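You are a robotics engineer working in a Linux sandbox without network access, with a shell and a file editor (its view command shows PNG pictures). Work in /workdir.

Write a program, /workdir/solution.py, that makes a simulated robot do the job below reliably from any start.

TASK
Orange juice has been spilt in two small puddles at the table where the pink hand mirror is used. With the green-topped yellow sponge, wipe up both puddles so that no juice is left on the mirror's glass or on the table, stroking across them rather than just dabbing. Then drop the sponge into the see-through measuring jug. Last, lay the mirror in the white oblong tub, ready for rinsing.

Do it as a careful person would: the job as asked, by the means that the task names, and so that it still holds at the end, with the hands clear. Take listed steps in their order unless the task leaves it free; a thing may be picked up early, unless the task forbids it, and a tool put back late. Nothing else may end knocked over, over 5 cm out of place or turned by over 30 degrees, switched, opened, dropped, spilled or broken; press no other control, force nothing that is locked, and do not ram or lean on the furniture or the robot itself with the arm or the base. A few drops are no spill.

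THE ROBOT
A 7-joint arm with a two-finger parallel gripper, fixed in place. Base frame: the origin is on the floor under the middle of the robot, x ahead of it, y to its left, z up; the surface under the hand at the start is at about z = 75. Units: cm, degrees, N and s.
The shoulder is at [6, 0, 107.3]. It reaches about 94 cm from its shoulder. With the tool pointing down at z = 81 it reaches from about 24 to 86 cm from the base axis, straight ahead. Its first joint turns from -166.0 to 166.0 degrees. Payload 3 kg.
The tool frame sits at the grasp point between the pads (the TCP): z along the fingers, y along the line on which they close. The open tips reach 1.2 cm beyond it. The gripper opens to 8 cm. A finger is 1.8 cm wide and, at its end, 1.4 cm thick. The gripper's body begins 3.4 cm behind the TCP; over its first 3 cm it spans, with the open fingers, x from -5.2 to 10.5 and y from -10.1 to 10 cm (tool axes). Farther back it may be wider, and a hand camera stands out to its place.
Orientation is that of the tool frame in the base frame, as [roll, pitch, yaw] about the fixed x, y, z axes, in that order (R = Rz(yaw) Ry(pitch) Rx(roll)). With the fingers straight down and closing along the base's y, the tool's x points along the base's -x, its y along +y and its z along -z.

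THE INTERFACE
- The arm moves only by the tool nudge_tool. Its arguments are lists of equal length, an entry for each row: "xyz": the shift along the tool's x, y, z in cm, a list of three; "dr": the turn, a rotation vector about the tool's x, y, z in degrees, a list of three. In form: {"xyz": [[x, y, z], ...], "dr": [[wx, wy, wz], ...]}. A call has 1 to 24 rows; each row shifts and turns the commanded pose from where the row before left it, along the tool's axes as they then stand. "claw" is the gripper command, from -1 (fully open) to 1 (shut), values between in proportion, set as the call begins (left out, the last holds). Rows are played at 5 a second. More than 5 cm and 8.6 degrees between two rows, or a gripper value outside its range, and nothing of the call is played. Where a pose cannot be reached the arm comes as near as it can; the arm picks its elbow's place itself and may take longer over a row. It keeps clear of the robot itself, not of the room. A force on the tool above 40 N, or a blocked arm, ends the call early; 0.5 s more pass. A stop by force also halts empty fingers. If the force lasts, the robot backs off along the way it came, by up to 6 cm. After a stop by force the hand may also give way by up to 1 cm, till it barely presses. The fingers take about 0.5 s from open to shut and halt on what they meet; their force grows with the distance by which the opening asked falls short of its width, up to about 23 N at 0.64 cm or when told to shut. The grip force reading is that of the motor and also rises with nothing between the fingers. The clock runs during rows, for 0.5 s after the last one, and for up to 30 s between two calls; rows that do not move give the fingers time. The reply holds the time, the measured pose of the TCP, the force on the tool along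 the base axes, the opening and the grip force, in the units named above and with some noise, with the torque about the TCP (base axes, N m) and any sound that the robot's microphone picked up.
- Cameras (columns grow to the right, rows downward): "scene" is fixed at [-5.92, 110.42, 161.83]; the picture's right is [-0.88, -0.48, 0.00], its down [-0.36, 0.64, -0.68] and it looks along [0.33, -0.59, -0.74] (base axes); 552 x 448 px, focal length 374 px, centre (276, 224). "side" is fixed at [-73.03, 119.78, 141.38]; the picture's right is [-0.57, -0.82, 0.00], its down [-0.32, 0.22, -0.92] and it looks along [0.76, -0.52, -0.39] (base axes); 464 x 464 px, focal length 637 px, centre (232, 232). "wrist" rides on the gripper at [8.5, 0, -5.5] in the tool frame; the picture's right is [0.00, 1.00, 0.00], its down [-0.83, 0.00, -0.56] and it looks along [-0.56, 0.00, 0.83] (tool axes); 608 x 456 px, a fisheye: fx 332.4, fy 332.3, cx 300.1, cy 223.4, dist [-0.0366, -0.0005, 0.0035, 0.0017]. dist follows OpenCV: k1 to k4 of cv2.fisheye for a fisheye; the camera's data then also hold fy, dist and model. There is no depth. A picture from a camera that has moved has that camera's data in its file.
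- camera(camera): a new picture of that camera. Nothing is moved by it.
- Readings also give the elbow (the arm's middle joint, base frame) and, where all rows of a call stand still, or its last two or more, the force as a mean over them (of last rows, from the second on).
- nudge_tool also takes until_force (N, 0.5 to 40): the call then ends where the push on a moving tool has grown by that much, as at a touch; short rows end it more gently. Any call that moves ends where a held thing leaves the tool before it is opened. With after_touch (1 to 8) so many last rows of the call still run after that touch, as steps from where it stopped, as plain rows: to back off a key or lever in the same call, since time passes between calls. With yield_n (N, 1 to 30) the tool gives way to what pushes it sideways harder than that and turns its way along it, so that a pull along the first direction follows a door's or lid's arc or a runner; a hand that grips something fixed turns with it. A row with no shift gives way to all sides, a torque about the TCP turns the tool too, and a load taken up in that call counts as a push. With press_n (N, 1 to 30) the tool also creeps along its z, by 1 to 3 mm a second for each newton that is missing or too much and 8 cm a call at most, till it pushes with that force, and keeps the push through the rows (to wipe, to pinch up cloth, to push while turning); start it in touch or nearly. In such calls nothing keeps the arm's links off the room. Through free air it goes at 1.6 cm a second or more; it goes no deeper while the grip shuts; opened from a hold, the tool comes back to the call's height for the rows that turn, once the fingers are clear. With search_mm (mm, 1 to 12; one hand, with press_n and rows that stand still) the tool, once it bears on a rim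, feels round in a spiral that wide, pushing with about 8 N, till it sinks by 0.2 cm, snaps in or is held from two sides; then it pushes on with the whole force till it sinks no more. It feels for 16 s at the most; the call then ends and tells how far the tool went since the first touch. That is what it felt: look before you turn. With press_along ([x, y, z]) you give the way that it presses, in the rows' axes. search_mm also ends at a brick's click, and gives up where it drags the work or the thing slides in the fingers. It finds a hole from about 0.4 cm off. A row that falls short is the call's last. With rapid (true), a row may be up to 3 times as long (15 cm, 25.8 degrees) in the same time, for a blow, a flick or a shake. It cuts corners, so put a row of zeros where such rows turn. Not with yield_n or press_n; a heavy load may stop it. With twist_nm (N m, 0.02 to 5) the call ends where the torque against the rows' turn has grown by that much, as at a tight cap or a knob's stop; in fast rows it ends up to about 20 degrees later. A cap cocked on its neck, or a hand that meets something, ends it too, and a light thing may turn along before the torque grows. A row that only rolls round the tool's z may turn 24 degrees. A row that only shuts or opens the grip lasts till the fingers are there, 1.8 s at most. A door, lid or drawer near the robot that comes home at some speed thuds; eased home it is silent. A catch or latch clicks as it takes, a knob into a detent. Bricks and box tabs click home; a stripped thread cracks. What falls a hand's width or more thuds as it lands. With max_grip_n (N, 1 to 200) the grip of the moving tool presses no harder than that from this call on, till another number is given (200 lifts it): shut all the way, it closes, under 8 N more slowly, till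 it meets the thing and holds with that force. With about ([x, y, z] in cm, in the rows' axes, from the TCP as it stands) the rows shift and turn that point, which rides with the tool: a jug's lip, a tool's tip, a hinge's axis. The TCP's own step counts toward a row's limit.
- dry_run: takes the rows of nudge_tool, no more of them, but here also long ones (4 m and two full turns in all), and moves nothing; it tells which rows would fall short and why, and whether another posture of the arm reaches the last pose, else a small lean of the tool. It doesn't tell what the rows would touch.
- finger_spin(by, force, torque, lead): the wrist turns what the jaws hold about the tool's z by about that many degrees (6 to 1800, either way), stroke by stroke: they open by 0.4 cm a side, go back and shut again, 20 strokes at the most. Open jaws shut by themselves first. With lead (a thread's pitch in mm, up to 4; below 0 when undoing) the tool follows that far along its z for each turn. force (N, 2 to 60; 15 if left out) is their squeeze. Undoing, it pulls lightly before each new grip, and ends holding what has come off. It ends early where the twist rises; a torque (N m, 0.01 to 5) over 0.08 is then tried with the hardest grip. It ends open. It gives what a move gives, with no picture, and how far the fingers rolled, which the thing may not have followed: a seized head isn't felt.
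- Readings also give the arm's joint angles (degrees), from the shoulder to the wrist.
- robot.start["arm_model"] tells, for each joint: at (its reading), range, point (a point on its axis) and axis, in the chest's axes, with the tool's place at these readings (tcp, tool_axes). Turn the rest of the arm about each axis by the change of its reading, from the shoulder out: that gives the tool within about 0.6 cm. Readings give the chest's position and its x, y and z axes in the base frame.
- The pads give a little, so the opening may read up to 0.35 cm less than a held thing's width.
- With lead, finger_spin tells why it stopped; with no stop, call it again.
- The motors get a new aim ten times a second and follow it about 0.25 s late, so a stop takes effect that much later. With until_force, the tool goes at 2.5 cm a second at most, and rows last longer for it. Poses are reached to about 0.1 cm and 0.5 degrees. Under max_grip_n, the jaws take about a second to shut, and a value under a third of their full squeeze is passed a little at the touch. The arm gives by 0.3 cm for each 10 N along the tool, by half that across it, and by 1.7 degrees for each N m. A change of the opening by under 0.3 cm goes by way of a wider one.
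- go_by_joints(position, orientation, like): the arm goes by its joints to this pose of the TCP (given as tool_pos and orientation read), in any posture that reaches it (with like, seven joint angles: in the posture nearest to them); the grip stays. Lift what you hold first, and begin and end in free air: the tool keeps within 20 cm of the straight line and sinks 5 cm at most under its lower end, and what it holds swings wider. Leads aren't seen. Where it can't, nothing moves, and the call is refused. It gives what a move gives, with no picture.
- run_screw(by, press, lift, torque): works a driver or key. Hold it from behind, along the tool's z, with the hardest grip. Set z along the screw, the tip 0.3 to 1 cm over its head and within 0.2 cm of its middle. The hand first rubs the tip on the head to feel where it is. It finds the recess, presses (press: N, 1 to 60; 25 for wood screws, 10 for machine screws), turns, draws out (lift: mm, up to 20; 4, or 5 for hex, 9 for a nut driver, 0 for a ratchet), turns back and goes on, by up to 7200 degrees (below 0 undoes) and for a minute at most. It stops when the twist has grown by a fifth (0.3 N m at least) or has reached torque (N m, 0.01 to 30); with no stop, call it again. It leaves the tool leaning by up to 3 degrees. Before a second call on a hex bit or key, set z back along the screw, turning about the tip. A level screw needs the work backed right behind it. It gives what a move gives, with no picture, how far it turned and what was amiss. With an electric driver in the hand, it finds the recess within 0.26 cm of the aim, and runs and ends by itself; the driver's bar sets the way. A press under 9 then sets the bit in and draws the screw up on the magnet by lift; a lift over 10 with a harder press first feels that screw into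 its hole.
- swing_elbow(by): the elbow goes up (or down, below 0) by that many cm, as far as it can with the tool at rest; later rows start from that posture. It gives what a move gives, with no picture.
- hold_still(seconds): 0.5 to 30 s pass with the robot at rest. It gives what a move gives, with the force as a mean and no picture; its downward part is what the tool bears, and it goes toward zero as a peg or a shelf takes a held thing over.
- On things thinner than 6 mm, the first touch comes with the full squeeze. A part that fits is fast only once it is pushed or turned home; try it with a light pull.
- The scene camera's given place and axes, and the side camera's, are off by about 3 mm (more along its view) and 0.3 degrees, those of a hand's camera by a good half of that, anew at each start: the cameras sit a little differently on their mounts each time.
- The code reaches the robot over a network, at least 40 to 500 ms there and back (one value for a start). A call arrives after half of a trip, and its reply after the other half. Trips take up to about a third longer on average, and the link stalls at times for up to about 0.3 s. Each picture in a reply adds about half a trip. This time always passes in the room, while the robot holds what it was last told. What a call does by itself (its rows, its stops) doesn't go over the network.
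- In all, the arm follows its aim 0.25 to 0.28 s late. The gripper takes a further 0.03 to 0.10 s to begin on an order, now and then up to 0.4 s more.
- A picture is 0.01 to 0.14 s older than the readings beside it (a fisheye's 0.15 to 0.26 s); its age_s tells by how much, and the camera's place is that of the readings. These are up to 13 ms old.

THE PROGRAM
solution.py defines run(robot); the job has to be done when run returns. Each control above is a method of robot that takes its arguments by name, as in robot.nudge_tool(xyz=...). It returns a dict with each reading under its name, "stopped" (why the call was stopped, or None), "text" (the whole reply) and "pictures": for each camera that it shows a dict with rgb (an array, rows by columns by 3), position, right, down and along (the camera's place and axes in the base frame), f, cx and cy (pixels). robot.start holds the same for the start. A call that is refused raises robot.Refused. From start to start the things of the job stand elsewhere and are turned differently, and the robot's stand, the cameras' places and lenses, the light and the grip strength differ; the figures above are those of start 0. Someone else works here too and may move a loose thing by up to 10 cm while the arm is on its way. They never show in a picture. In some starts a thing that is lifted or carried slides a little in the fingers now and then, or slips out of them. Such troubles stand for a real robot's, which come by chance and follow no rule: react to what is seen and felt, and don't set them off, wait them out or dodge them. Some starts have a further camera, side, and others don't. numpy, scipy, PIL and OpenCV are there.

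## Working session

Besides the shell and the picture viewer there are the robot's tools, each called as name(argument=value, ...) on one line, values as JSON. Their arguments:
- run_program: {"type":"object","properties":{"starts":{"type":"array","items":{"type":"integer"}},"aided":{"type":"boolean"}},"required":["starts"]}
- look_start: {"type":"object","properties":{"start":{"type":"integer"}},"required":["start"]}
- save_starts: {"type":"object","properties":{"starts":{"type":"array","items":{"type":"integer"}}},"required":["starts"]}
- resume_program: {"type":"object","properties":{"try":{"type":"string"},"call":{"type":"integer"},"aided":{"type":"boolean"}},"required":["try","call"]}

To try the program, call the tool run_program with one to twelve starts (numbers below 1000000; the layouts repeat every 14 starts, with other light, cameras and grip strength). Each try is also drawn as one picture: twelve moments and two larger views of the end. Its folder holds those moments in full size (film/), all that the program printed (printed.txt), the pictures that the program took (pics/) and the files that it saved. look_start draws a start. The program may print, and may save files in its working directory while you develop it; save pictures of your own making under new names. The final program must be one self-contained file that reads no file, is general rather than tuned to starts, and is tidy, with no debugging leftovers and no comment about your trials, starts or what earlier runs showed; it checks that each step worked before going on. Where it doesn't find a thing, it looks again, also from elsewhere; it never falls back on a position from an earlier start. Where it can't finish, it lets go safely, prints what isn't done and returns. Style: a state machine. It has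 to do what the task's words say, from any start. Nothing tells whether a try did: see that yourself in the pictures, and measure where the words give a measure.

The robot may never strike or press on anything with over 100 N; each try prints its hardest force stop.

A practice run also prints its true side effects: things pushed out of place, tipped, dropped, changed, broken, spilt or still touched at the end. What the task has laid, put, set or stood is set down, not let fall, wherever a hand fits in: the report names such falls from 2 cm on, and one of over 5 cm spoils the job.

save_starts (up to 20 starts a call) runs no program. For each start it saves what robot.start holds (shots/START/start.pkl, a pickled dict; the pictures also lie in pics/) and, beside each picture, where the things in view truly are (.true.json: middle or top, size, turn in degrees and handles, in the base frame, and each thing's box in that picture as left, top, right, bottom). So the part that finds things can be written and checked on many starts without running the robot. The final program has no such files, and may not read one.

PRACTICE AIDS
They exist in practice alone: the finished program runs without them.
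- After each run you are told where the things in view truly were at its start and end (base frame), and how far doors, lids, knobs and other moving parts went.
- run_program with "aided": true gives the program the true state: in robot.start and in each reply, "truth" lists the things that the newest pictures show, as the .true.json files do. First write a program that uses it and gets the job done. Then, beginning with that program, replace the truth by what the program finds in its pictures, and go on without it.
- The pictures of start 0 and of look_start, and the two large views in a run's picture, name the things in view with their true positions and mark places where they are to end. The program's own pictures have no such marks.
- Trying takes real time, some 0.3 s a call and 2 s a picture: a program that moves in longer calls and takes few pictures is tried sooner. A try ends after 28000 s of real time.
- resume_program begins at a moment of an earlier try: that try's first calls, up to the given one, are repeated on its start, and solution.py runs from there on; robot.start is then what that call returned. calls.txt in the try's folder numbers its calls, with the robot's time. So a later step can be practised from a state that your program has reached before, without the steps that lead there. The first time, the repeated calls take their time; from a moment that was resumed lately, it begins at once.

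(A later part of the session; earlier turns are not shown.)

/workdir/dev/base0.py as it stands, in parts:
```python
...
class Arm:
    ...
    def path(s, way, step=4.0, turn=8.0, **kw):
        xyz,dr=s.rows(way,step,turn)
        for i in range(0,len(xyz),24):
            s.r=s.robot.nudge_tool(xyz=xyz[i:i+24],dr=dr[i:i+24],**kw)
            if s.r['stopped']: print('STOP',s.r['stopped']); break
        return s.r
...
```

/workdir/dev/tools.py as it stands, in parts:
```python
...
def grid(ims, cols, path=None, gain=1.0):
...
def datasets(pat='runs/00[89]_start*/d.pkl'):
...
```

```bash
cd /workdir; cat > dev/p1_geometry.py <<'E'
"""Wipe up two juice puddles, drop the sponge into the jug and lay the mirror in the tub.

Units are cm, degrees and N, in the robot's base frame. The file has four parts: shapes and
geometry, finding things in pictures, moving the arm, and the job's state machine.
"""
from dataclasses import dataclass, replace

import cv2
import numpy as np
from scipy.ndimage import map_coordinates
from scipy.optimize import minimize
from scipy.spatial.transform import Rotation

# ----------------------------------------------------------------------------- shapes and geometry

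TABLE = 75.0
SHOULDER = np.array([6.0, 0.0, 107.3])
HAND_CAMERA = np.array([8.5, 0.0, -5.5])        # in the tool frame
FINGER_TIP = 1.2                                # how far the tips reach beyond the TCP

SPONGE = (9.0, 6.0, 3.2)
MIRROR_LENGTH, MIRROR_THICK = 23.5, 1.2
HEAD_RADIUS, HEAD_AT = 5.75, 6.0                # the head's middle lies HEAD_AT from the mirror's
HANDLE_PROFILE = ((-11.4, -10.3, -8.0, -5.0, -2.5, -0.5), (0.8, 1.35, 1.3, 1.1, 0.92, 1.1))
JUG_RING_RADIUS, JUG_RING_Z = 4.05, TABLE + 0.5  # the dark ring round the jug's floor
JUG_RADIUS, JUG_HANDLE_REACH, JUG_RIM = 6.0, 10.0, TABLE + 14.5
TUB_HALF, TUB_CORNER = np.array([13.35, 7.35]), 2.0
TUB_FLOOR, TUB_RIM = TABLE + 0.3, TABLE + 7.5


def unit(angle):
    return np.array([np.cos(np.radians(angle)), np.sin(np.radians(angle))])


def wrap(angle, period=360.0):
    return (angle + period / 2) % period - period / 2


def bearing(vector):
    return np.degrees(np.arctan2(vector[1], vector[0]))


def azimuth(point):
    """Direction of a point as seen from the arm's first joint."""
    return bearing(np.asarray(point[:2]) - SHOULDER[:2])


def radius(point):
    return np.linalg.norm(np.asarray(point[:2]) - SHOULDER[:2])


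def at_height(xy, z):
    xy = np.asarray(xy, float)[..., :2]
    return np.concatenate([xy, np.full(xy.shape[:-1] + (1,), float(z))], -1)


@dataclass
class Spot:
    """Where a thing lies on the table: its middle, and the direction of its long axis."""
    xy: np.ndarray
    yaw: float = 0.0
    size: tuple = ()

    @property
    def axes(self):
        return np.array([unit(self.yaw), unit(self.yaw + 90)])

    def to_base(self, local):
        return self.xy + np.asarray(local, float) @ self.axes

    def to_local(self, points):
        return (np.asarray(points)[..., :2] - self.xy) @ self.axes.T


@dataclass
class Pose:
    """A pose of the TCP. The hand camera trails `heading`; `lean` swings the fingers from
    straight down toward the heading, and `roll` swings them to its left."""
    xyz: np.ndarray
    heading: float
    lean: float = 0.0
    roll: float = 0.0

    @property
    def matrix(self):
        angles = [self.heading, 180 - self.lean, -self.roll]
        return Rotation.from_euler("ZYX", angles, degrees=True).as_matrix()

    def to_base(self, local):
        return self.xyz + np.asarray(local, float) @ self.matrix.T

    def to_local(self, points):
        return (np.asarray(points, float) - self.xyz) @ self.matrix

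    def at(self, xy=None, z=None):
        xy = self.xyz if xy is None else xy
        return replace(self, xyz=at_height(xy, self.xyz[2] if z is None else z))

    @staticmethod
    def from_matrix(xyz, matrix):
        level = matrix @ np.diag([-1.0, 1.0, -1.0])
        heading, pitch, roll = Rotation.from_matrix(level).as_euler("ZYX", degrees=True)
        return Pose(np.array(xyz, float), heading, -pitch, roll)


def hand_boxes(opening):
    """The hand as boxes (lower corner, upper corner) in the tool frame."""
    boxes = [((-2.3, -10.1, -6.0), (2.3, 10.1, -3.4)),      # body, lower and upper part
             ((-3.1, -10.1, -15.0), (3.1, 10.1, -6.0)),
             ((-5.3, -2.5, -8.2), (-3.0, 2.5, -4.4))]       # box opposite the camera
    for side in (-1, 1):
        tip = sorted(side * (opening / 2 + d) for d in (0.0, 1.4))
        root = sorted(side * (opening / 2 + d) for d in (0.6, 2.7))
        boxes += [((-0.9, tip[0], -1.0), (0.9, tip[1], FINGER_TIP)),
                  ((-1.1, root[0], -3.4), (1.1, root[1], -1.0))]
    return boxes


CAMERA_BOX = ((7.3, -1.5, -8.5), (11.0, 1.5, -4.7))
HELD_SPONGE_BOX = ((-4.6, -3.0, -1.0), (4.6, 3.0, 2.3))


def box_points(boxes, spacing=1.5):
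    grids = [np.meshgrid(*(np.linspace(a, b, int(np.ceil((b - a) / spacing)) + 1)
                           for a, b in zip(*box))) for box in boxes]
    return np.vstack([np.stack(grid, -1).reshape(-1, 3) for grid in grids])


def rounded_box_distance(local, half, corner):
    """Signed distance of plane points from a rectangle with rounded corners."""
    out = np.abs(local) - (np.asarray(half) - corner)
    return np.linalg.norm(np.maximum(out, 0), axis=-1) + np.minimum(out.max(-1), 0) - corner


def prism_distance(sideways, above):
    """Signed distance from an upright prism, given the distances from its outline and top."""
    outside = np.hypot(np.maximum(sideways, 0), np.maximum(above, 0))
    return outside + np.minimum(np.maximum(sideways, above), 0)


def circle(count):
    return unit(np.arange(count) * 360.0 / count).T


def tub_outline():
    """Points along the tub's rim in its own frame, and their outward normals."""
    points, normals = [], []
    for axis in (0, 1):
        reach = TUB_HALF[1 - axis] - TUB_CORNER
        for side in (-1, 1):
            normal = np.eye(2)[axis] * side
            for along in np.linspace(-reach, reach, int(5 * reach)):
                points.append(normal * TUB_HALF + np.eye(2)[1 - axis] * along)
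                normals.append(normal)
    for normal in unit(np.add.outer([0, 90, 180, 270], [15, 30, 45, 60, 75]).ravel()).T:
        points.append(np.sign(normal) * (TUB_HALF - TUB_CORNER) + TUB_CORNER * normal)
        normals.append(normal)
    return np.array(points), np.array(normals)


def mirror_outline():
    """Points along the mirror's outline in its own frame, and their outward normals."""
    normals = [n for n in circle(72) if n[0] > -0.93]
    points = [np.array([HEAD_AT, 0]) + HEAD_RADIUS * n for n in normals]
    for along in np.arange(-10.3, -0.5, 0.4):
        for side in (-1, 1):
            points.append([along, side * np.interp(along, *HANDLE_PROFILE)])
            normals.append([0, side])
    return np.array(points), np.array(normals, float)
E
cat > dev/p2_vision.py <<'E'


# ----------------------------------------------------------------------------- finding things

COLOURS = {"green": (131, 26, 0.24), "yellow": (50, 12, 0.38),     # hue, its tolerance,
           "pink": (345, 13, 0.19), "juice": (27, 7, 0.33)}        # least saturation


class View:
    """One picture, white-balanced, with its camera's geometry. `in_front` are boxes in the
    frame of the tool at `tool` that hide the scene from the hand camera."""

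    def __init__(self, picture, tool=None, in_front=()):
        self.position = np.array(picture["position"], float)
        self.axes = np.array([picture[name] for name in ("right", "down", "along")], float)
        self.focal = np.array([picture["f"], picture.get("fy", picture["f"])])
        self.centre = np.array([picture["cx"], picture["cy"]])
        self.fisheye = picture["dist"] if picture.get("model") == "fisheye" else None
        rgb = picture["rgb"].astype(np.float32)
        grey = rgb.mean(2)
        lit = (grey > 20) & (rgb.max(2) < 245)
        self.rgb = rgb / np.median(rgb[lit] / grey[lit][:, None], axis=0)
        self.log_grey = np.log(grey + 8)
        self.white_level = np.percentile(self.log_grey[lit], 90)
        self.hsv = cv2.cvtColor(cv2.GaussianBlur(self.rgb, (0, 0), 0.6) / 255, cv2.COLOR_RGB2HSV)
        self.usable = np.ones(grey.shape, np.float32)
        if tool is not None:
            self.usable = self._unhidden(tool, in_front)

    def _distortion(self, theta):
        return 1 + sum(k * theta ** (2 * n + 2) for n, k in enumerate(self.fisheye))

    def _unhidden(self, tool, boxes, shrink=4):
        """Which pixels of the fisheye picture look past the hand and the lens's dark corners."""
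        rows, columns = self.log_grey.shape
        pixels = np.dstack(np.meshgrid(np.arange(0, columns, shrink), np.arange(0, rows, shrink)))
        flat = (pixels + (shrink - 1) / 2 - self.centre) / self.focal
        bent = np.linalg.norm(flat, axis=2, keepdims=True) + 1e-9
        theta = bent / self._distortion(bent / self._distortion(bent))
        rays = np.dstack([flat / bent * np.sin(theta), np.cos(theta)]) @ self.axes @ tool.matrix
        hidden = bent[..., 0] > 1.05
        for box in boxes:
            ends = (np.array(box) - tool.to_local(self.position))[:, None, None] / (rays + 1e-9)
            hidden |= np.maximum(ends.min(0).max(-1), 0) < ends.max(0).min(-1)
        hidden = cv2.dilate(hidden.astype(np.float32), np.ones((5, 5)))
        return 1 - cv2.resize(hidden, (columns, rows))

    def project(self, points):
        local = (np.asarray(points, float) - self.position) @ self.axes.T
        if self.fisheye is None:
            scale = 1 / np.maximum(local[..., 2:], 1e-3)
        else:
            off_axis = np.linalg.norm(local[..., :2], axis=-1, keepdims=True) + 1e-9
            theta = np.arctan2(off_axis, local[..., 2:])
            scale = theta * self._distortion(theta) / off_axis
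        return self.centre + self.focal * scale * local[..., :2]

    def sample(self, image, points):
        """The image's values at base-frame points, and whether each point is in sight."""
        pixels = self.project(points)
        if pixels.ndim == 3:
            pixels = pixels.astype(np.float32)
            return (cv2.remap(image, pixels, None, cv2.INTER_LINEAR, None, cv2.BORDER_REPLICATE),
                    cv2.remap(self.usable, pixels, None, cv2.INTER_LINEAR) > 0.99)
        where = pixels.T[::-1]
        return (map_coordinates(image, where, order=1, mode="nearest"),
                map_coordinates(self.usable, where, order=1) > 0.99)

    def mask(self, *colours):
        hue, saturation, value = cv2.split(self.hsv)
        found = np.zeros(hue.shape, bool)
        for middle, tolerance, least in (COLOURS[name] for name in colours):
            found |= (np.abs(wrap(hue - middle)) < tolerance) & (saturation > least)
        return (found & (value > 0.06)).astype(np.float32)


class Patch:
    """A square of the table as a raster, whose columns run along x and whose rows along y."""

    def __init__(self, centre, half, cell):
        steps = np.arange(-half, half + cell / 2, cell)
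        self.cell = cell
        self.xy = np.dstack(np.meshgrid(steps, steps)) + np.asarray(centre[:2], float)

    def plan(self, view, image, z):
        return view.sample(image, at_height(self.xy, z))

    def share(self, views, colours, z):
        """For each cell, the share of those views that see it which show one of the colours."""
        plans = [self.plan(view, view.mask(*colours), z) for view in views]
        return (sum(mask * seen for mask, seen in plans)
                / np.maximum(sum(seen * 1.0 for _, seen in plans), 1))

    def blobs(self, mask, least_area, join=0.0):
        """The cells' places for each connected part of the mask, the largest part first."""
        size = 2 * int(join / self.cell / 2) + 1
        grown = cv2.dilate(mask.astype(np.uint8), np.ones((size, size)))
        count, labels = cv2.connectedComponents(grown)
        areas = np.bincount(labels[mask], minlength=count) * self.cell ** 2
        return [self.xy[mask & (labels == n)] for n in np.argsort(-areas) if areas[n] >= least_area]

    def peak(self, score):
        return self.xy[np.unravel_index(np.argmax(score), score.shape)].copy()


def climb(score, start, steps):
    """The local maximum of `score` near `start`, and its value."""
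    start = np.array(start, float)
    simplex = np.vstack([start, start + np.diag(steps)])
    best = minimize(lambda x: -score(x), start, method="Nelder-Mead",
                    options={"initial_simplex": simplex, "xatol": 0.02, "fatol": 1.0})
    return best.x, -best.fun


def outline_contrast(view, mask, points, normals, reach):
    """For each outline point in sight: the mask just inside it, less the mask just outside."""
    inside, seen_inside = view.sample(mask, points - reach * normals)
    outside, seen_outside = view.sample(mask, points + reach * normals)
    return (inside - outside)[seen_inside & seen_outside]


def soft_mask(view, *colours):
    return cv2.GaussianBlur(view.mask(*colours), (0, 0), 1.5)


def sponge_silhouette(view, spot):
    """The outline of a box on the table, cast onto the table from the camera."""
    corners = spot.to_base(np.array([[1, 1], [1, -1], [-1, -1], [-1, 1]])
                           * (np.array(spot.size[:2]) / 2 - 0.05))
    eye = view.position
    stretch = [(eye[2] - TABLE) / (eye[2] - TABLE - z) for z in (0.15, spot.size[2] - 0.15)]
    cast = np.vstack([eye[:2] + (corners - eye[:2]) * s for s in stretch])
    hull = cv2.convexHull(cast.astype(np.float32))[:, 0].astype(float)
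    edges = np.roll(hull, -1, axis=0) - hull
    ends = np.cumsum(np.linalg.norm(edges, axis=1))
    along = (np.arange(64) + 0.5) / 64 * ends[-1]
    edge = np.searchsorted(ends, along)
    tangents = edges[edge] / np.linalg.norm(edges[edge], axis=1, keepdims=True)
    points = hull[edge] + edges[edge] - tangents * (ends[edge] - along)[:, None]
    return at_height(points, TABLE), at_height(tangents[:, ::-1] * [1, -1], 0)


def find_sponge(views, centre, half):
    """The sponge, lying on any of its faces, as a Spot whose size ends with its height."""
    patch = Patch(centre, half, 0.3)
    masks = [soft_mask(view, "green", "yellow") for view in views]

    def fit(pose, size, reach):
        spot = Spot(pose[:2], pose[2], size)
        contrast = np.concatenate([
            outline_contrast(view, mask, *sponge_silhouette(view, spot), reach)
            for view, mask in zip(views, masks)])
        return contrast.sum() / max(len(contrast), 48)

    length, width, thick = SPONGE
    best, best_fit = None, 0.55
    for blob in patch.blobs(patch.share(views, ("green", "yellow"), TABLE + 2) > 0.5, 12)[:3]:
        if len(blob) * patch.cell ** 2 > 160:
            continue
        for size in (SPONGE, (length, thick, width), (width, thick, length)):
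            starts = [np.append(blob.mean(0), yaw) for yaw in range(0, 180, 15)]
            pose = max(starts, key=lambda p: fit(p, size, 1.0))
            for reach in (1.0, 0.3):
                pose, quality = climb(lambda p: fit(p, size, reach), pose, (reach, reach, 6))
            if quality > best_fit:
                best, best_fit = Spot(pose[:2], pose[2], size), quality
    return best


def find_mirror(views, centre, half, z=TABLE + 0.8):
    """The mirror lying flat, as a Spot whose yaw points from the handle to the head."""
    patch = Patch(centre, half, 0.25)
    pink = patch.share(views, ("pink",), z).astype(np.float32)
    offsets = np.linalg.norm(Patch((0, 0), 7.5, patch.cell).xy, axis=2)
    frame, beyond = np.abs(offsets - HEAD_RADIUS + 0.3) < 0.3, np.abs(offsets - 6.9) < 0.4
    heads = cv2.filter2D(pink, -1, frame / frame.sum() - beyond / beyond.sum())
    head = patch.peak(heads)
    masks = [soft_mask(view, "pink") for view in views]
    points, normals = mirror_outline()

    def fit(pose, reach):
        spot = Spot(pose[:2] - HEAD_AT * unit(pose[2]), pose[2])
        outline = at_height(spot.to_base(points), z), at_height(normals @ spot.axes, 0)
        contrast = np.concatenate([outline_contrast(view, mask, *outline, reach)
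                                   for view, mask in zip(views, masks)])
        return contrast.sum() / max(len(contrast), 0.7 * len(points))

    pose = max((np.append(head, yaw) for yaw in range(0, 360, 4)), key=lambda p: fit(p, 0.6))
    pose, quality = climb(lambda p: fit(p, 0.3), pose, (0.3, 0.3, 2))
    return Spot(pose[:2] - HEAD_AT * unit(pose[2]), pose[2]) if quality > 0.3 else None


def head_of(mirror):
    return mirror.to_base([HEAD_AT, 0])


def find_puddle(views, centre, half, mirror):
    """The puddle on the table, as a Spot whose size is its radius."""
    patch = Patch(centre, half, 0.25)
    juice = patch.share(views, ("juice",), TABLE) > 0.5
    juice &= np.linalg.norm(patch.xy - head_of(mirror), axis=2) > HEAD_RADIUS
    for blob in patch.blobs(juice, 6):
        middle, extent = cv2.minEnclosingCircle(blob.astype(np.float32))
        if extent < 6 and len(blob) * patch.cell ** 2 > 0.4 * np.pi * extent ** 2:
            return Spot(np.array(middle), size=(extent,))
    return None


def find_jug(views, centre, half):
    """The see-through jug, by the thin dark ring round its floor."""
    patch = Patch(centre, half + JUG_RING_RADIUS + 1, 0.15)
    darker = np.zeros((16,) + patch.xy.shape[:2], np.float32)
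    weights = np.zeros(patch.xy.shape[:2], np.float32)

    def shifted(image, by):
        move = np.float32([[1, 0, -by[0] / patch.cell], [0, 1, -by[1] / patch.cell]])
        return cv2.warpAffine(image, move, image.shape[::-1], borderMode=cv2.BORDER_REPLICATE)

    for view in views:
        plan, seen = patch.plan(view, view.log_grey, JUG_RING_Z)
        plan = cv2.GaussianBlur(plan, (0, 0), 0.7)
        rays = at_height(patch.xy, JUG_RING_Z) - view.position
        weight = (seen * (30 * rays[..., 2] / (rays ** 2).sum(2)) ** 4).astype(np.float32)
        weights += weight
        for n, normal in enumerate(circle(32)[:16] * 0.35):
            flanks = np.minimum(shifted(plan, normal), shifted(plan, -normal))
            darker[n] += weight * np.clip(flanks - plan, -0.02, 0.04)
    darker /= weights + 0.01
    score = sum(shifted(darker[n // 2 % 16], JUG_RING_RADIUS * normal)
                for n, normal in enumerate(circle(64))) / 64
    find_jug.score = score, patch
    return Spot(patch.peak(score)) if score.max() > 0.004 else None


def rim_strength(before, on, after):
    """How much a step or a thin line stands out, capped so that bold edges don't prevail."""
    return np.minimum(np.abs(after - before) + np.abs(2 * on - after - before), 0.08)


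def scan_for_tub(views, centre, half):
    """The pose at which a white rectangle of the tub's size has the clearest four sides."""
    patch = Patch(centre, half + 16, 0.35)
    size = patch.xy.shape[:2]
    plans = []
    for view in views:
        plan, seen = patch.plan(view, view.log_grey, TUB_RIM)
        plan = cv2.GaussianBlur(plan, (0, 0), 0.6)
        slope = [cv2.Sobel(plan, cv2.CV_32F, dx, 1 - dx, ksize=1) for dx in (1, 0)]
        plans.append((slope, seen.astype(np.float32), plan > view.white_level - 0.5))
    count = np.maximum(sum(seen for _, seen, _ in plans), 1)
    white = sum(seen * bright for _, seen, bright in plans) / count
    edges = {yaw: sum(seen * np.minimum(np.abs(gx * np.float32(unit(yaw)[0])
                                               + gy * np.float32(unit(yaw)[1])), 0.06)
                      for (gx, gy), seen, _ in plans) / count for yaw in range(0, 180, 3)}
    long, short = np.round(TUB_HALF / patch.cell).astype(int)
    best = []
    for yaw in edges:
        turn = cv2.getRotationMatrix2D(((size[1] - 1) / 2, (size[0] - 1) / 2), yaw, 1)
        across = cv2.warpAffine(edges[(yaw + 90) % 180] - edges[yaw], turn, size)
        sides = cv2.blur(across, (2 * long - 10, 2))
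        ends = cv2.blur(-across, (2, 2 * short - 10))
        four = [np.roll(sides, short, 0), np.roll(sides, -short, 0),
                np.roll(ends, long, 1), np.roll(ends, -long, 1)]
        inside = cv2.blur(cv2.warpAffine(white, turn, size), (2 * long, 2 * short))
        score = np.prod(np.maximum(four, 0.001), axis=0) ** 0.25 * (inside > 0.75)
        local = patch.peak(score) - centre[:2]
        best.append((score.max(), np.append(Spot(np.array(centre[:2]), yaw).to_base(local), yaw)))
    return [pose for _, pose in sorted(best, key=lambda entry: -entry[0])[:6]]


def find_tub(views, centre, half):
    """The white tub, by the outline of its rim."""
    points, normals = tub_outline()
    images = [cv2.GaussianBlur(view.log_grey, (0, 0), 0.6) for view in views]

    def fit(pose):
        spot = Spot(pose[:2], pose[2])
        rim, across = at_height(spot.to_base(points), TUB_RIM), at_height(normals @ spot.axes, 0)
        total, count = np.zeros(len(points)), np.zeros(len(points))
        for view, image in zip(views, images):
            values, seen = view.sample(image, np.vstack([rim + d * across for d in (-0.3, 0, 0.3)]))
            seen = seen.reshape(3, -1).all(0)
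            total += seen * rim_strength(*values.reshape(3, -1))
            count += seen
        return (total / np.maximum(count, 1)).sum() / max((count > 0).sum(), 0.7 * len(points))

    pose, quality = max((climb(fit, start, (0.3, 0.3, 1.5))
                         for start in scan_for_tub(views, centre, half)), key=lambda r: r[1])
    find_tub.quality = quality
    return Spot(pose[:2], pose[2]) if quality > 0.035 else None
E
cat > dev/load.py <<'E'
import sys; sys.path.insert(0,'/workdir/dev')
exec(open('/workdir/dev/p1_geometry.py').read()+open('/workdir/dev/p2_vision.py').read())
from tools import grid,label,datasets,pickle,glob,loadpic,ortho,chroma
import time
def views_of(D,kind):
    return [View(p,Pose.from_matrix(t,R),hand_boxes(8)) for n,p,t,R in D['pics'] if n==kind]
def err(s,t,per=360):
    if s is None: return '   --none--   '
    return '%4.2f %5.1f'%(np.linalg.norm(s.xy-t[:2]), wrap(s.yaw-t[2],per) if len(t)>2 else 0)
E
cat > tmp/t1.py <<'E'
exec(open('dev/load.py').read())
P=Pose(np.zeros(3),30,20,10); print(Pose.from_matrix(P.xyz,P.matrix), P.matrix[:,2], Pose(np.zeros(3),0,0,10).matrix[:,2])
for D in datasets():
    V=views_of(D,'survey'); c=np.array([45,35.]); t=[time.time()]
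    s=find_sponge(V,c,70); t.append(time.time()); m=find_mirror(V,c,70); t.append(time.time())
    p=find_puddle(V,c,70,m); t.append(time.time())
    j=find_jug(V,c,62); t.append(time.time()); sc,pa=find_jug.score; other=sc[np.linalg.norm(pa.xy-D['jug'],axis=2)>2].max()
    b=find_tub(V,c,62); t.append(time.time())
    print(D['n'],'sp',err(s,D['sponge'],180),s and s.size[2],'mi',err(m,D['mirror']),'pud',p and (p.xy.round(1),round(p.size[0],1)),'jug',err(j,D['jug']),'%.4f %.4f'%(sc.max(),other),'tub',err(b,D['tub'],180),'%.3f'%find_tub.quality,np.diff(t).round(1))
E
python3 tmp/t1.py
```

```text
Pose(xyz=array([0., 0., 0.]), heading=np.float64(29.999999999999996), lean=np.float64(20.000000000000014), roll=np.float64(10.0)) [ 0.20487413  0.31879578 -0.92541658] [ 1.20604166e-16  1.73648178e-01 -9.84807753e-01]
0 sp    --none--    None mi 0.07  -0.1 pud (array([18.6, 45.6]), 3.2) jug 0.30   0.0 0.0189 0.0029 tub 0.39   0.2 0.066 [2.8 0.9 0.5 5.1 2.2]
1 sp    --none--    None mi 0.16   0.1 pud (array([45.3,  9.1]), 3.3) jug 0.28   0.0 0.0083 0.0050 tub 0.28  -0.1 0.079 [2.  0.9 0.5 4.6 2.4]
2 sp    --none--    None mi 0.42   0.1 pud (array([40., 14.]), 3.6) jug 0.26   0.0 0.0207 0.0045 tub 0.58   0.9 0.077 [1.9 0.6 0.4 4.4 2.2]
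3 sp 0.10   0.8 3.2 mi 0.09   0.3 pud (array([21.8, 42. ]), 3.6) jug 0.04   0.0 0.0047 0.0028 tub 0.10   0.6 0.073 [2.5 0.8 0.4 4.2 1.9]
4 sp    --none--    None mi 0.20  -0.0 pud (array([22.2, 42. ]), 3.3) jug    --none--    0.0038 0.0038 tub 0.29   0.3 0.066 [2.  0.7 0.3 6.1 2. ]
5 sp    --none--    None mi 0.16   0.3 pud (array([40.5, 19. ]), 3.3) jug 31.61   0.0 0.0055 0.0055 tub 0.22  -0.0 0.076 [1.6 0.7 0.3 3.8 2.4]
6 sp    --none--    None mi 0.18  -0.1 pud (array([40. , 14.3]), 3.6) jug 0.15   0.0 0.0257 0.0046 tub 0.30   0.9 0.076 [1.8 0.7 0.3 5.6 2. ]
7 sp    --none--    None mi 0.28   0.0 pud (array([22.4, 42.1]), 3.2) jug 18.33   0.0 0.0042 0.0042 tub 0.29  -0.4 0.071 [2.9 1.  0.5 4.3 2. ]
8 sp    --none--    None mi 0.24   0.3 pud (array([40.5, 13.9]), 3.2) jug    --none--    0.0038 0.0038 tub 0.22   0.8 0.078 [1.4 0.7 0.4 4.5 2.6]
9 sp    --none--    None mi 0.47   0.2 pud (array([21.5, 41.8]), 3.6) jug 0.66   0.0 0.0120 0.0051 tub 0.14  -0.4 0.070 [2.1 0.8 0.4 5.9 2.4]
10 sp    --none--    None mi 0.40   0.3 pud (array([39.7, 14.2]), 3.6) jug 0.23   0.0 0.0155 0.0054 tub 0.47   0.6 0.078 [2.3 0.8 0.4 4.4 2.3]
11 sp    --none--    None mi 0.29   0.0 pud (array([25.2, 38.3]), 3.7) jug 0.14   0.0 0.0093 0.0034 tub 0.37   0.4 0.073 [2.  0.8 0.4 4.6 2.1]
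12 sp 0.42   0.8 3.2 mi 0.52  -0.0 pud (array([18.5, 45.4]), 3.6) jug    --none--    0.0036 0.0032 tub 0.61  -0.6 0.075 [2.  0.9 0.5 5.  2.3]
13 sp    --none--    None mi 0.15  -1.1 pud (array([21.8, 42. ]), 3.6) jug 0.18   0.0 0.0061 0.0037 tub 0.11  -0.1 0.071 [2.2 0.8 0.4 4.8 2.2]
```

```bash
cd /workdir; cat > tmp/t2.py <<'E'
exec(open('dev/load.py').read())
ims=[]
for D in datasets():
    if D['n'] in (0,1,5,8):
        V=views_of(D,'survey'); pa=Patch(D['sponge'][:2],10,0.1)
        v=min(V,key=lambda v:np.linalg.norm(v.position[:2]-D['sponge'][:2]))
        ims+= [pa.plan(v,v.rgb,75)[0]*1.5, pa.plan(v,v.mask('green','yellow'),75)[0]*255]
    out=[]
    for v in views_of(D,'jug')+views_of(D,'survey'):
        n=circle(96); im=cv2.GaussianBlur(v.log_grey,(0,0),0.5)
        def f(x):
            val=[v.sample(im,at_height(x[:2]+(x[2]+d)*n,75.5)) for d in (-.35,0,.35)]
            if not val[1][1].all(): return 0
            return np.clip((val[0][0]+val[2][0])/2-val[1][0],-.1,.1).mean()
        st=max(([D['jug'][0]+a,D['jug'][1]+b,r] for a in np.arange(-.6,.7,.2) for b in np.arange(-.6,.7,.2) for r in (4.05,)),key=lambda x:f(np.array(x)))
        x,q=climb(f,st,(.1,.1,.1))
        if q>0.008: out.append('(%4.1f %4.1f r%.2f %.3f)'%(*(x[:2]-D['jug']),x[2],q))
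    print(D['n'],' '.join(out))
grid(ims,8,'tmp/a.png')
E
python3 tmp/t2.py
```

```text
0 ( 0.0  0.0 r4.05 0.100) ( 0.0 -0.0 r4.02 0.100) ( 0.1  0.0 r4.04 0.100) ( 0.2 -0.3 r4.01 0.038) ( 0.1 -0.2 r4.02 0.070) ( 0.1 -0.1 r4.01 0.052)
1 (-0.0 -0.1 r3.95 0.100) (-0.1  0.0 r3.96 0.087) (-0.2 -0.2 r3.97 0.087) (-0.2  0.4 r3.90 0.067) (-0.1  0.3 r3.95 0.081) (-0.1  0.1 r3.95 0.078) (-0.1 -0.1 r3.94 0.100) (-0.2 -0.2 r3.95 0.077)
2 (-0.3  0.0 r3.95 0.100) (-0.3  0.2 r3.93 0.094) (-0.6 -0.1 r3.92 0.083) (-0.4 -0.1 r3.98 0.100) (-0.2  0.0 r3.93 0.100) (-0.2  0.1 r3.95 0.099)
3 (-0.1  0.1 r3.93 0.100) (-0.2  0.2 r3.94 0.082) (-0.2 -0.0 r3.95 0.071) (-0.2  0.3 r3.95 0.060) (-0.1  0.3 r3.97 0.081) (-0.1  0.1 r3.96 0.099) (-0.1  0.0 r3.95 0.066)
4 (-0.0 -0.2 r3.96 0.099) (-0.2 -0.2 r3.94 0.083) (-0.0 -0.4 r3.94 0.073) (-0.3 -0.2 r3.92 0.029) (-0.3 -0.2 r3.93 0.051) (-0.2 -0.3 r3.95 0.065) (-0.1 -0.4 r3.95 0.075) (-0.0 -0.5 r3.95 0.073)
5 ( 0.0 -0.1 r3.92 0.096) (-0.1  0.0 r3.92 0.064) (-0.1 -0.2 r3.92 0.067) (-0.1  0.3 r3.90 0.047) ( 0.0  0.1 r3.91 0.062) ( 0.0 -0.1 r3.94 0.089) (-0.0 -0.3 r3.94 0.066) (-0.1 -0.3 r3.93 0.042)
6 (-0.3  0.1 r3.95 0.100) (-0.2  0.1 r3.98 0.073) (-0.3  0.0 r3.98 0.083) (-0.2 -0.1 r3.99 0.088)
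7 ( 0.1  0.0 r3.91 0.100) (-0.1  0.0 r3.90 0.075) ( 0.2 -0.2 r3.91 0.080) (-0.2  0.4 r3.92 0.053) ( 0.0  0.3 r3.94 0.069) ( 0.2  0.1 r3.93 0.098) ( 0.4 -0.2 r3.93 0.076) ( 0.4 -0.4 r3.91 0.049)
8 ( 0.2 -0.1 r3.89 0.098) ( 0.1  0.1 r3.91 0.063) ( 0.0 -0.2 r3.90 0.061) (-0.0 -0.4 r3.93 0.057) ( 0.2 -0.2 r3.92 0.097) ( 0.3 -0.0 r3.95 0.099) ( 0.4  0.2 r3.93 0.075) ( 0.4  0.5 r3.92 0.050)
9 (-0.4 -0.4 r3.99 0.100) (-0.5 -0.4 r3.97 0.088) (-0.4 -0.5 r3.98 0.082) (-0.3 -0.4 r3.97 0.052) (-0.3 -0.5 r3.97 0.076) (-0.4 -0.5 r3.98 0.082) (-0.4 -0.5 r3.97 0.087) (-0.5 -0.4 r3.98 0.082)
10 (-0.4  0.1 r3.92 0.098) (-0.3  0.3 r3.94 0.070) (-0.5  0.1 r3.93 0.071) (-0.2  0.2 r3.95 0.081) (-0.3  0.1 r3.97 0.100) (-0.3 -0.0 r3.97 0.096)
11 (-0.1 -0.3 r3.97 0.100) (-0.1 -0.2 r3.98 0.074) (-0.1 -0.3 r3.95 0.073) ( 0.0 -0.2 r3.97 0.065) (-0.0 -0.2 r3.98 0.077) (-0.1 -0.2 r3.98 0.097) (-0.1 -0.2 r3.98 0.066)
12 ( 0.1 -0.3 r3.94 0.100) (-0.1 -0.4 r3.96 0.072) ( 0.1 -0.5 r3.93 0.071) (-0.0 -0.2 r3.95 0.044) ( 0.1 -0.2 r3.96 0.065) ( 0.1 -0.3 r3.95 0.096) ( 0.1 -0.4 r3.95 0.073) ( 0.1 -0.5 r3.95 0.054)
13 (-0.1  0.2 r3.96 0.100) (-0.2  0.2 r3.95 0.075) ( 0.0 -0.0 r3.94 0.073) ( 0.1 -0.0 r3.96 0.069) ( 0.0  0.1 r3.97 0.099) (-0.1  0.2 r3.96 0.099) (-0.2  0.3 r3.96 0.077) (-0.3  0.4 r3.94 0.063)
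```

View /workdir/tmp/a.png

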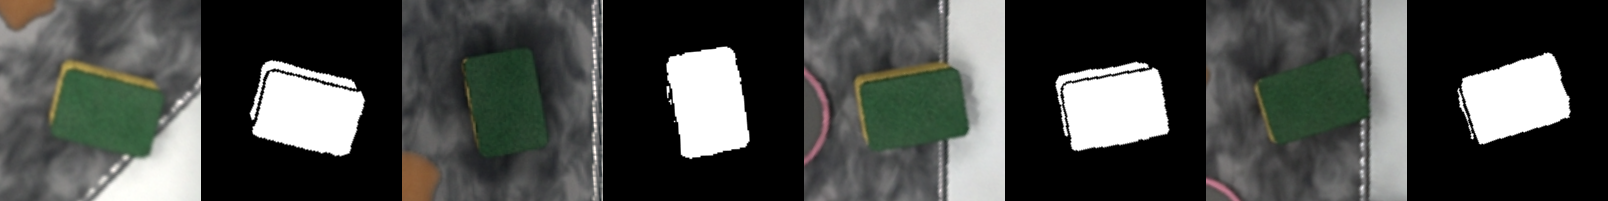

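```bash
cd /workdir; python3 - <<'E'
import re
s=open('dev/p2_vision.py').read()
s=s.replace('''COLOURS = {"green": (131, 26, 0.24), "yellow": (50, 12, 0.38),     # hue, its tolerance,
           "pink": (345, 13, 0.19), "juice": (27, 7, 0.33)}        # least saturation
''','''# Hue, its tolerance and the least saturation. The sponge's hues run from yellow to green.
SPONGE_COLOUR, GREEN = (98, 58, 0.25), (131, 26, 0.25)
PINK, JUICE = (345, 13, 0.19), (27, 7, 0.33)
''')
s=s.replace('''    def mask(self, *colours):
        hue, saturation, value = cv2.split(self.hsv)
        found = np.zeros(hue.shape, bool)
        for middle, tolerance, least in (COLOURS[name] for name in colours):
            found |= (np.abs(wrap(hue - middle)) < tolerance) & (saturation > least)
        return (found & (value > 0.06)).astype(np.float32)
''','''    def mask(self, colour):
        hue, saturation, value = cv2.split(self.hsv)
        middle, tolerance, least = colour
        found = (np.abs(wrap(hue - middle)) < tolerance) & (saturation > least) & (value > 0.06)
        return found.astype(np.float32)
''')
s=s.replace('def share(self, views, colours, z)','def share(self, views, colour, z)').replace('which show one of the colours','which show the colour').replace('view.mask(*colours)','view.mask(colour)').replace('def soft_mask(view, *colours)','def soft_mask(view, colour)')
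s=s.replace('soft_mask(view, "green", "yellow")','soft_mask(view, SPONGE_COLOUR)').replace('("green", "yellow")','SPONGE_COLOUR').replace('("pink",)','PINK').replace('"pink"','PINK').replace('("juice",)','JUICE')
a=s.index('def find_jug'); b=s.index('def rim_strength')
s=s[:a]+'''def find_jug(views, centre, half):
    """The see-through jug, by the thin dark ring round its floor, in the view that shows it best."""
    best, best_score = None, 0.02
    for view in views:
        patch = Patch(centre, half + JUG_RING_RADIUS + 1, 0.15)
        plan, seen = patch.plan(view, view.log_grey, JUG_RING_Z)
        plan = cv2.GaussianBlur(plan, (0, 0), 0.6)

        def shifted(image, by):
            move = np.float32([[1, 0, -by[0] / patch.cell], [0, 1, -by[1] / patch.cell]])
            return cv2.warpAffine(image, move, image.shape[::-1], borderMode=cv2.BORDER_REPLICATE)

        darker = [seen * np.clip(np.minimum(shifted(plan, across), shifted(plan, -across)) - plan,
                                 -0.03, 0.07) for across in circle(24)[:12] * 0.4]
        score = sum(shifted(darker[n // 2 % 12], JUG_RING_RADIUS * normal)
                    for n, normal in enumerate(circle(48))) / 48
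        find_jug.scores.append((score, patch))
        if score.max() > best_score:
            best, best_score = Spot(patch.peak(score)), score.max()
    return best


'''+s[b:]
open('dev/p2_vision.py','w').write(s)
E
sed -i 's/JUG_RING_RADIUS, JUG_RING_Z = 4.05/JUG_RING_RADIUS, JUG_RING_Z = 3.95/' dev/p1_geometry.py
cat > tmp/t1.py <<'E'
exec(open('dev/load.py').read())
def jug(V,c,h,D):
    find_jug.scores=[]; j=find_jug(V,c,h)
    good=max(sc[np.linalg.norm(pa.xy-D['jug'],axis=2)<1].max() for sc,pa in find_jug.scores); bad=max(sc[np.linalg.norm(pa.xy-D['jug'],axis=2)>2].max() for sc,pa in find_jug.scores)
    return err(j,D['jug'])[:5]+' %.3f/%.3f'%(good,bad)
for D in datasets():
    V=views_of(D,'survey'); c=np.array([45,35.]); t=time.time()
    s=find_sponge(V,c,70)
    s2=find_sponge(views_of(D,'sponge'),D['sponge'],14); m2=find_mirror(views_of(D,'mirror'),D['mirror'],20)
    b=[find_tub([v],D['tub'][:2]+3,12) for v in views_of(D,'tub')]
    F=[View(D['start']['scene'])]
    print(D['n'],'sp',err(s,D['sponge'],180),err(s2,D['sponge'],180),s2.size[2],'mi',err(m2,D['mirror']),'jug',jug(V,c,62,D),[jug([v],D['jug'],12,D) for v in views_of(D,'jug')][:2],'tub',*[err(x,D['tub'],180) for x in b],'| scene',err(find_sponge(F,c,70),D['sponge'],180),err(find_mirror(F,c,70),D['mirror']),err(find_tub(F,c,62),D['tub'],180),'%.3f'%find_tub.quality,jug(F,c,62,D))
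E
python3 tmp/t1.py
```

```text
Traceback (most recent call last):
  File "/workdir/tmp/t1.py", line 12, in <module>
    print(D['n'],'sp',err(s,D['sponge'],180),err(s2,D['sponge'],180),s2.size[2],'mi',err(m2,D['mirror']),'jug',jug(V,c,62,D),[jug([v],D['jug'],12,D) for v in views_of(D,'jug')][:2],'tub',*[err(x,D['tub'],180) for x in b],'| scene',err(find_sponge(F,c,70),D['sponge'],180),err(find_mirror(F,c,70),D['mirror']),err(find_tub(F,c,62),D['tub'],180),'%.3f'%find_tub.quality,jug(F,c,62,D))
                                                                     ^^^^^^^
AttributeError: 'NoneType' object has no attribute 'size'
```

```bash
cd /workdir; cat > tmp/t2.py <<'E'
exec(open('dev/load.py').read())
D=next(datasets())
v=views_of(D,'sponge')[0]; sp=Spot(D['sponge'][:2],D['sponge'][2],SPONGE)
P,N=sponge_silhouette(v,sp); print(P[:3],N[:3],P.mean(0))
print(outline_contrast(v,soft_mask(v,SPONGE_COLOUR),P,N,0.3).round(1))
im=np.clip(v.rgb*1.5*(0.5+0.5*v.usable[...,None]),0,255).astype(np.uint8)
for x,y in v.project(P): cv2.circle(im,(int(x),int(y)),1,(255,0,0),-1)
grid([im,v.mask(SPONGE_COLOUR)*255],2,'tmp/a.png')
E
python3 tmp/t2.py
```

```text
[[32.33913606 55.24597425 75.        ]
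 [32.20386295 55.75177772 75.        ]
 [32.06858985 56.2575812  75.        ]] [[0.9660482  0.25836189 0.        ]
 [0.9660482  0.25836189 0.        ]
 [0.9660482  0.25836189 0.        ]] [26.73237949 56.76572219 75.        ]
[0.3 0.1 0.2 0.1 0.1 0.1 0.2 0.2 0.  0.1 0.2 0.3 0.7 0.6 0.4 0.6 0.3 0.2
 0.2 0.2 0.3 0.2 0.2 0.2 0.2 0.1 0.2 0.2 0.2 0.1 0.2 0.6 0.7 0.6 0.5 0.6
 0.6 0.7 0.7 0.7 0.6 0.5 0.5 0.6 0.7 0.6 0.3 0.3 0.3 0.3 0.3 0.3 0.3 0.3
 0.3 0.2 0.2 0.2 0.2 0.1 0.1 0.2 0.6 0.8]
```

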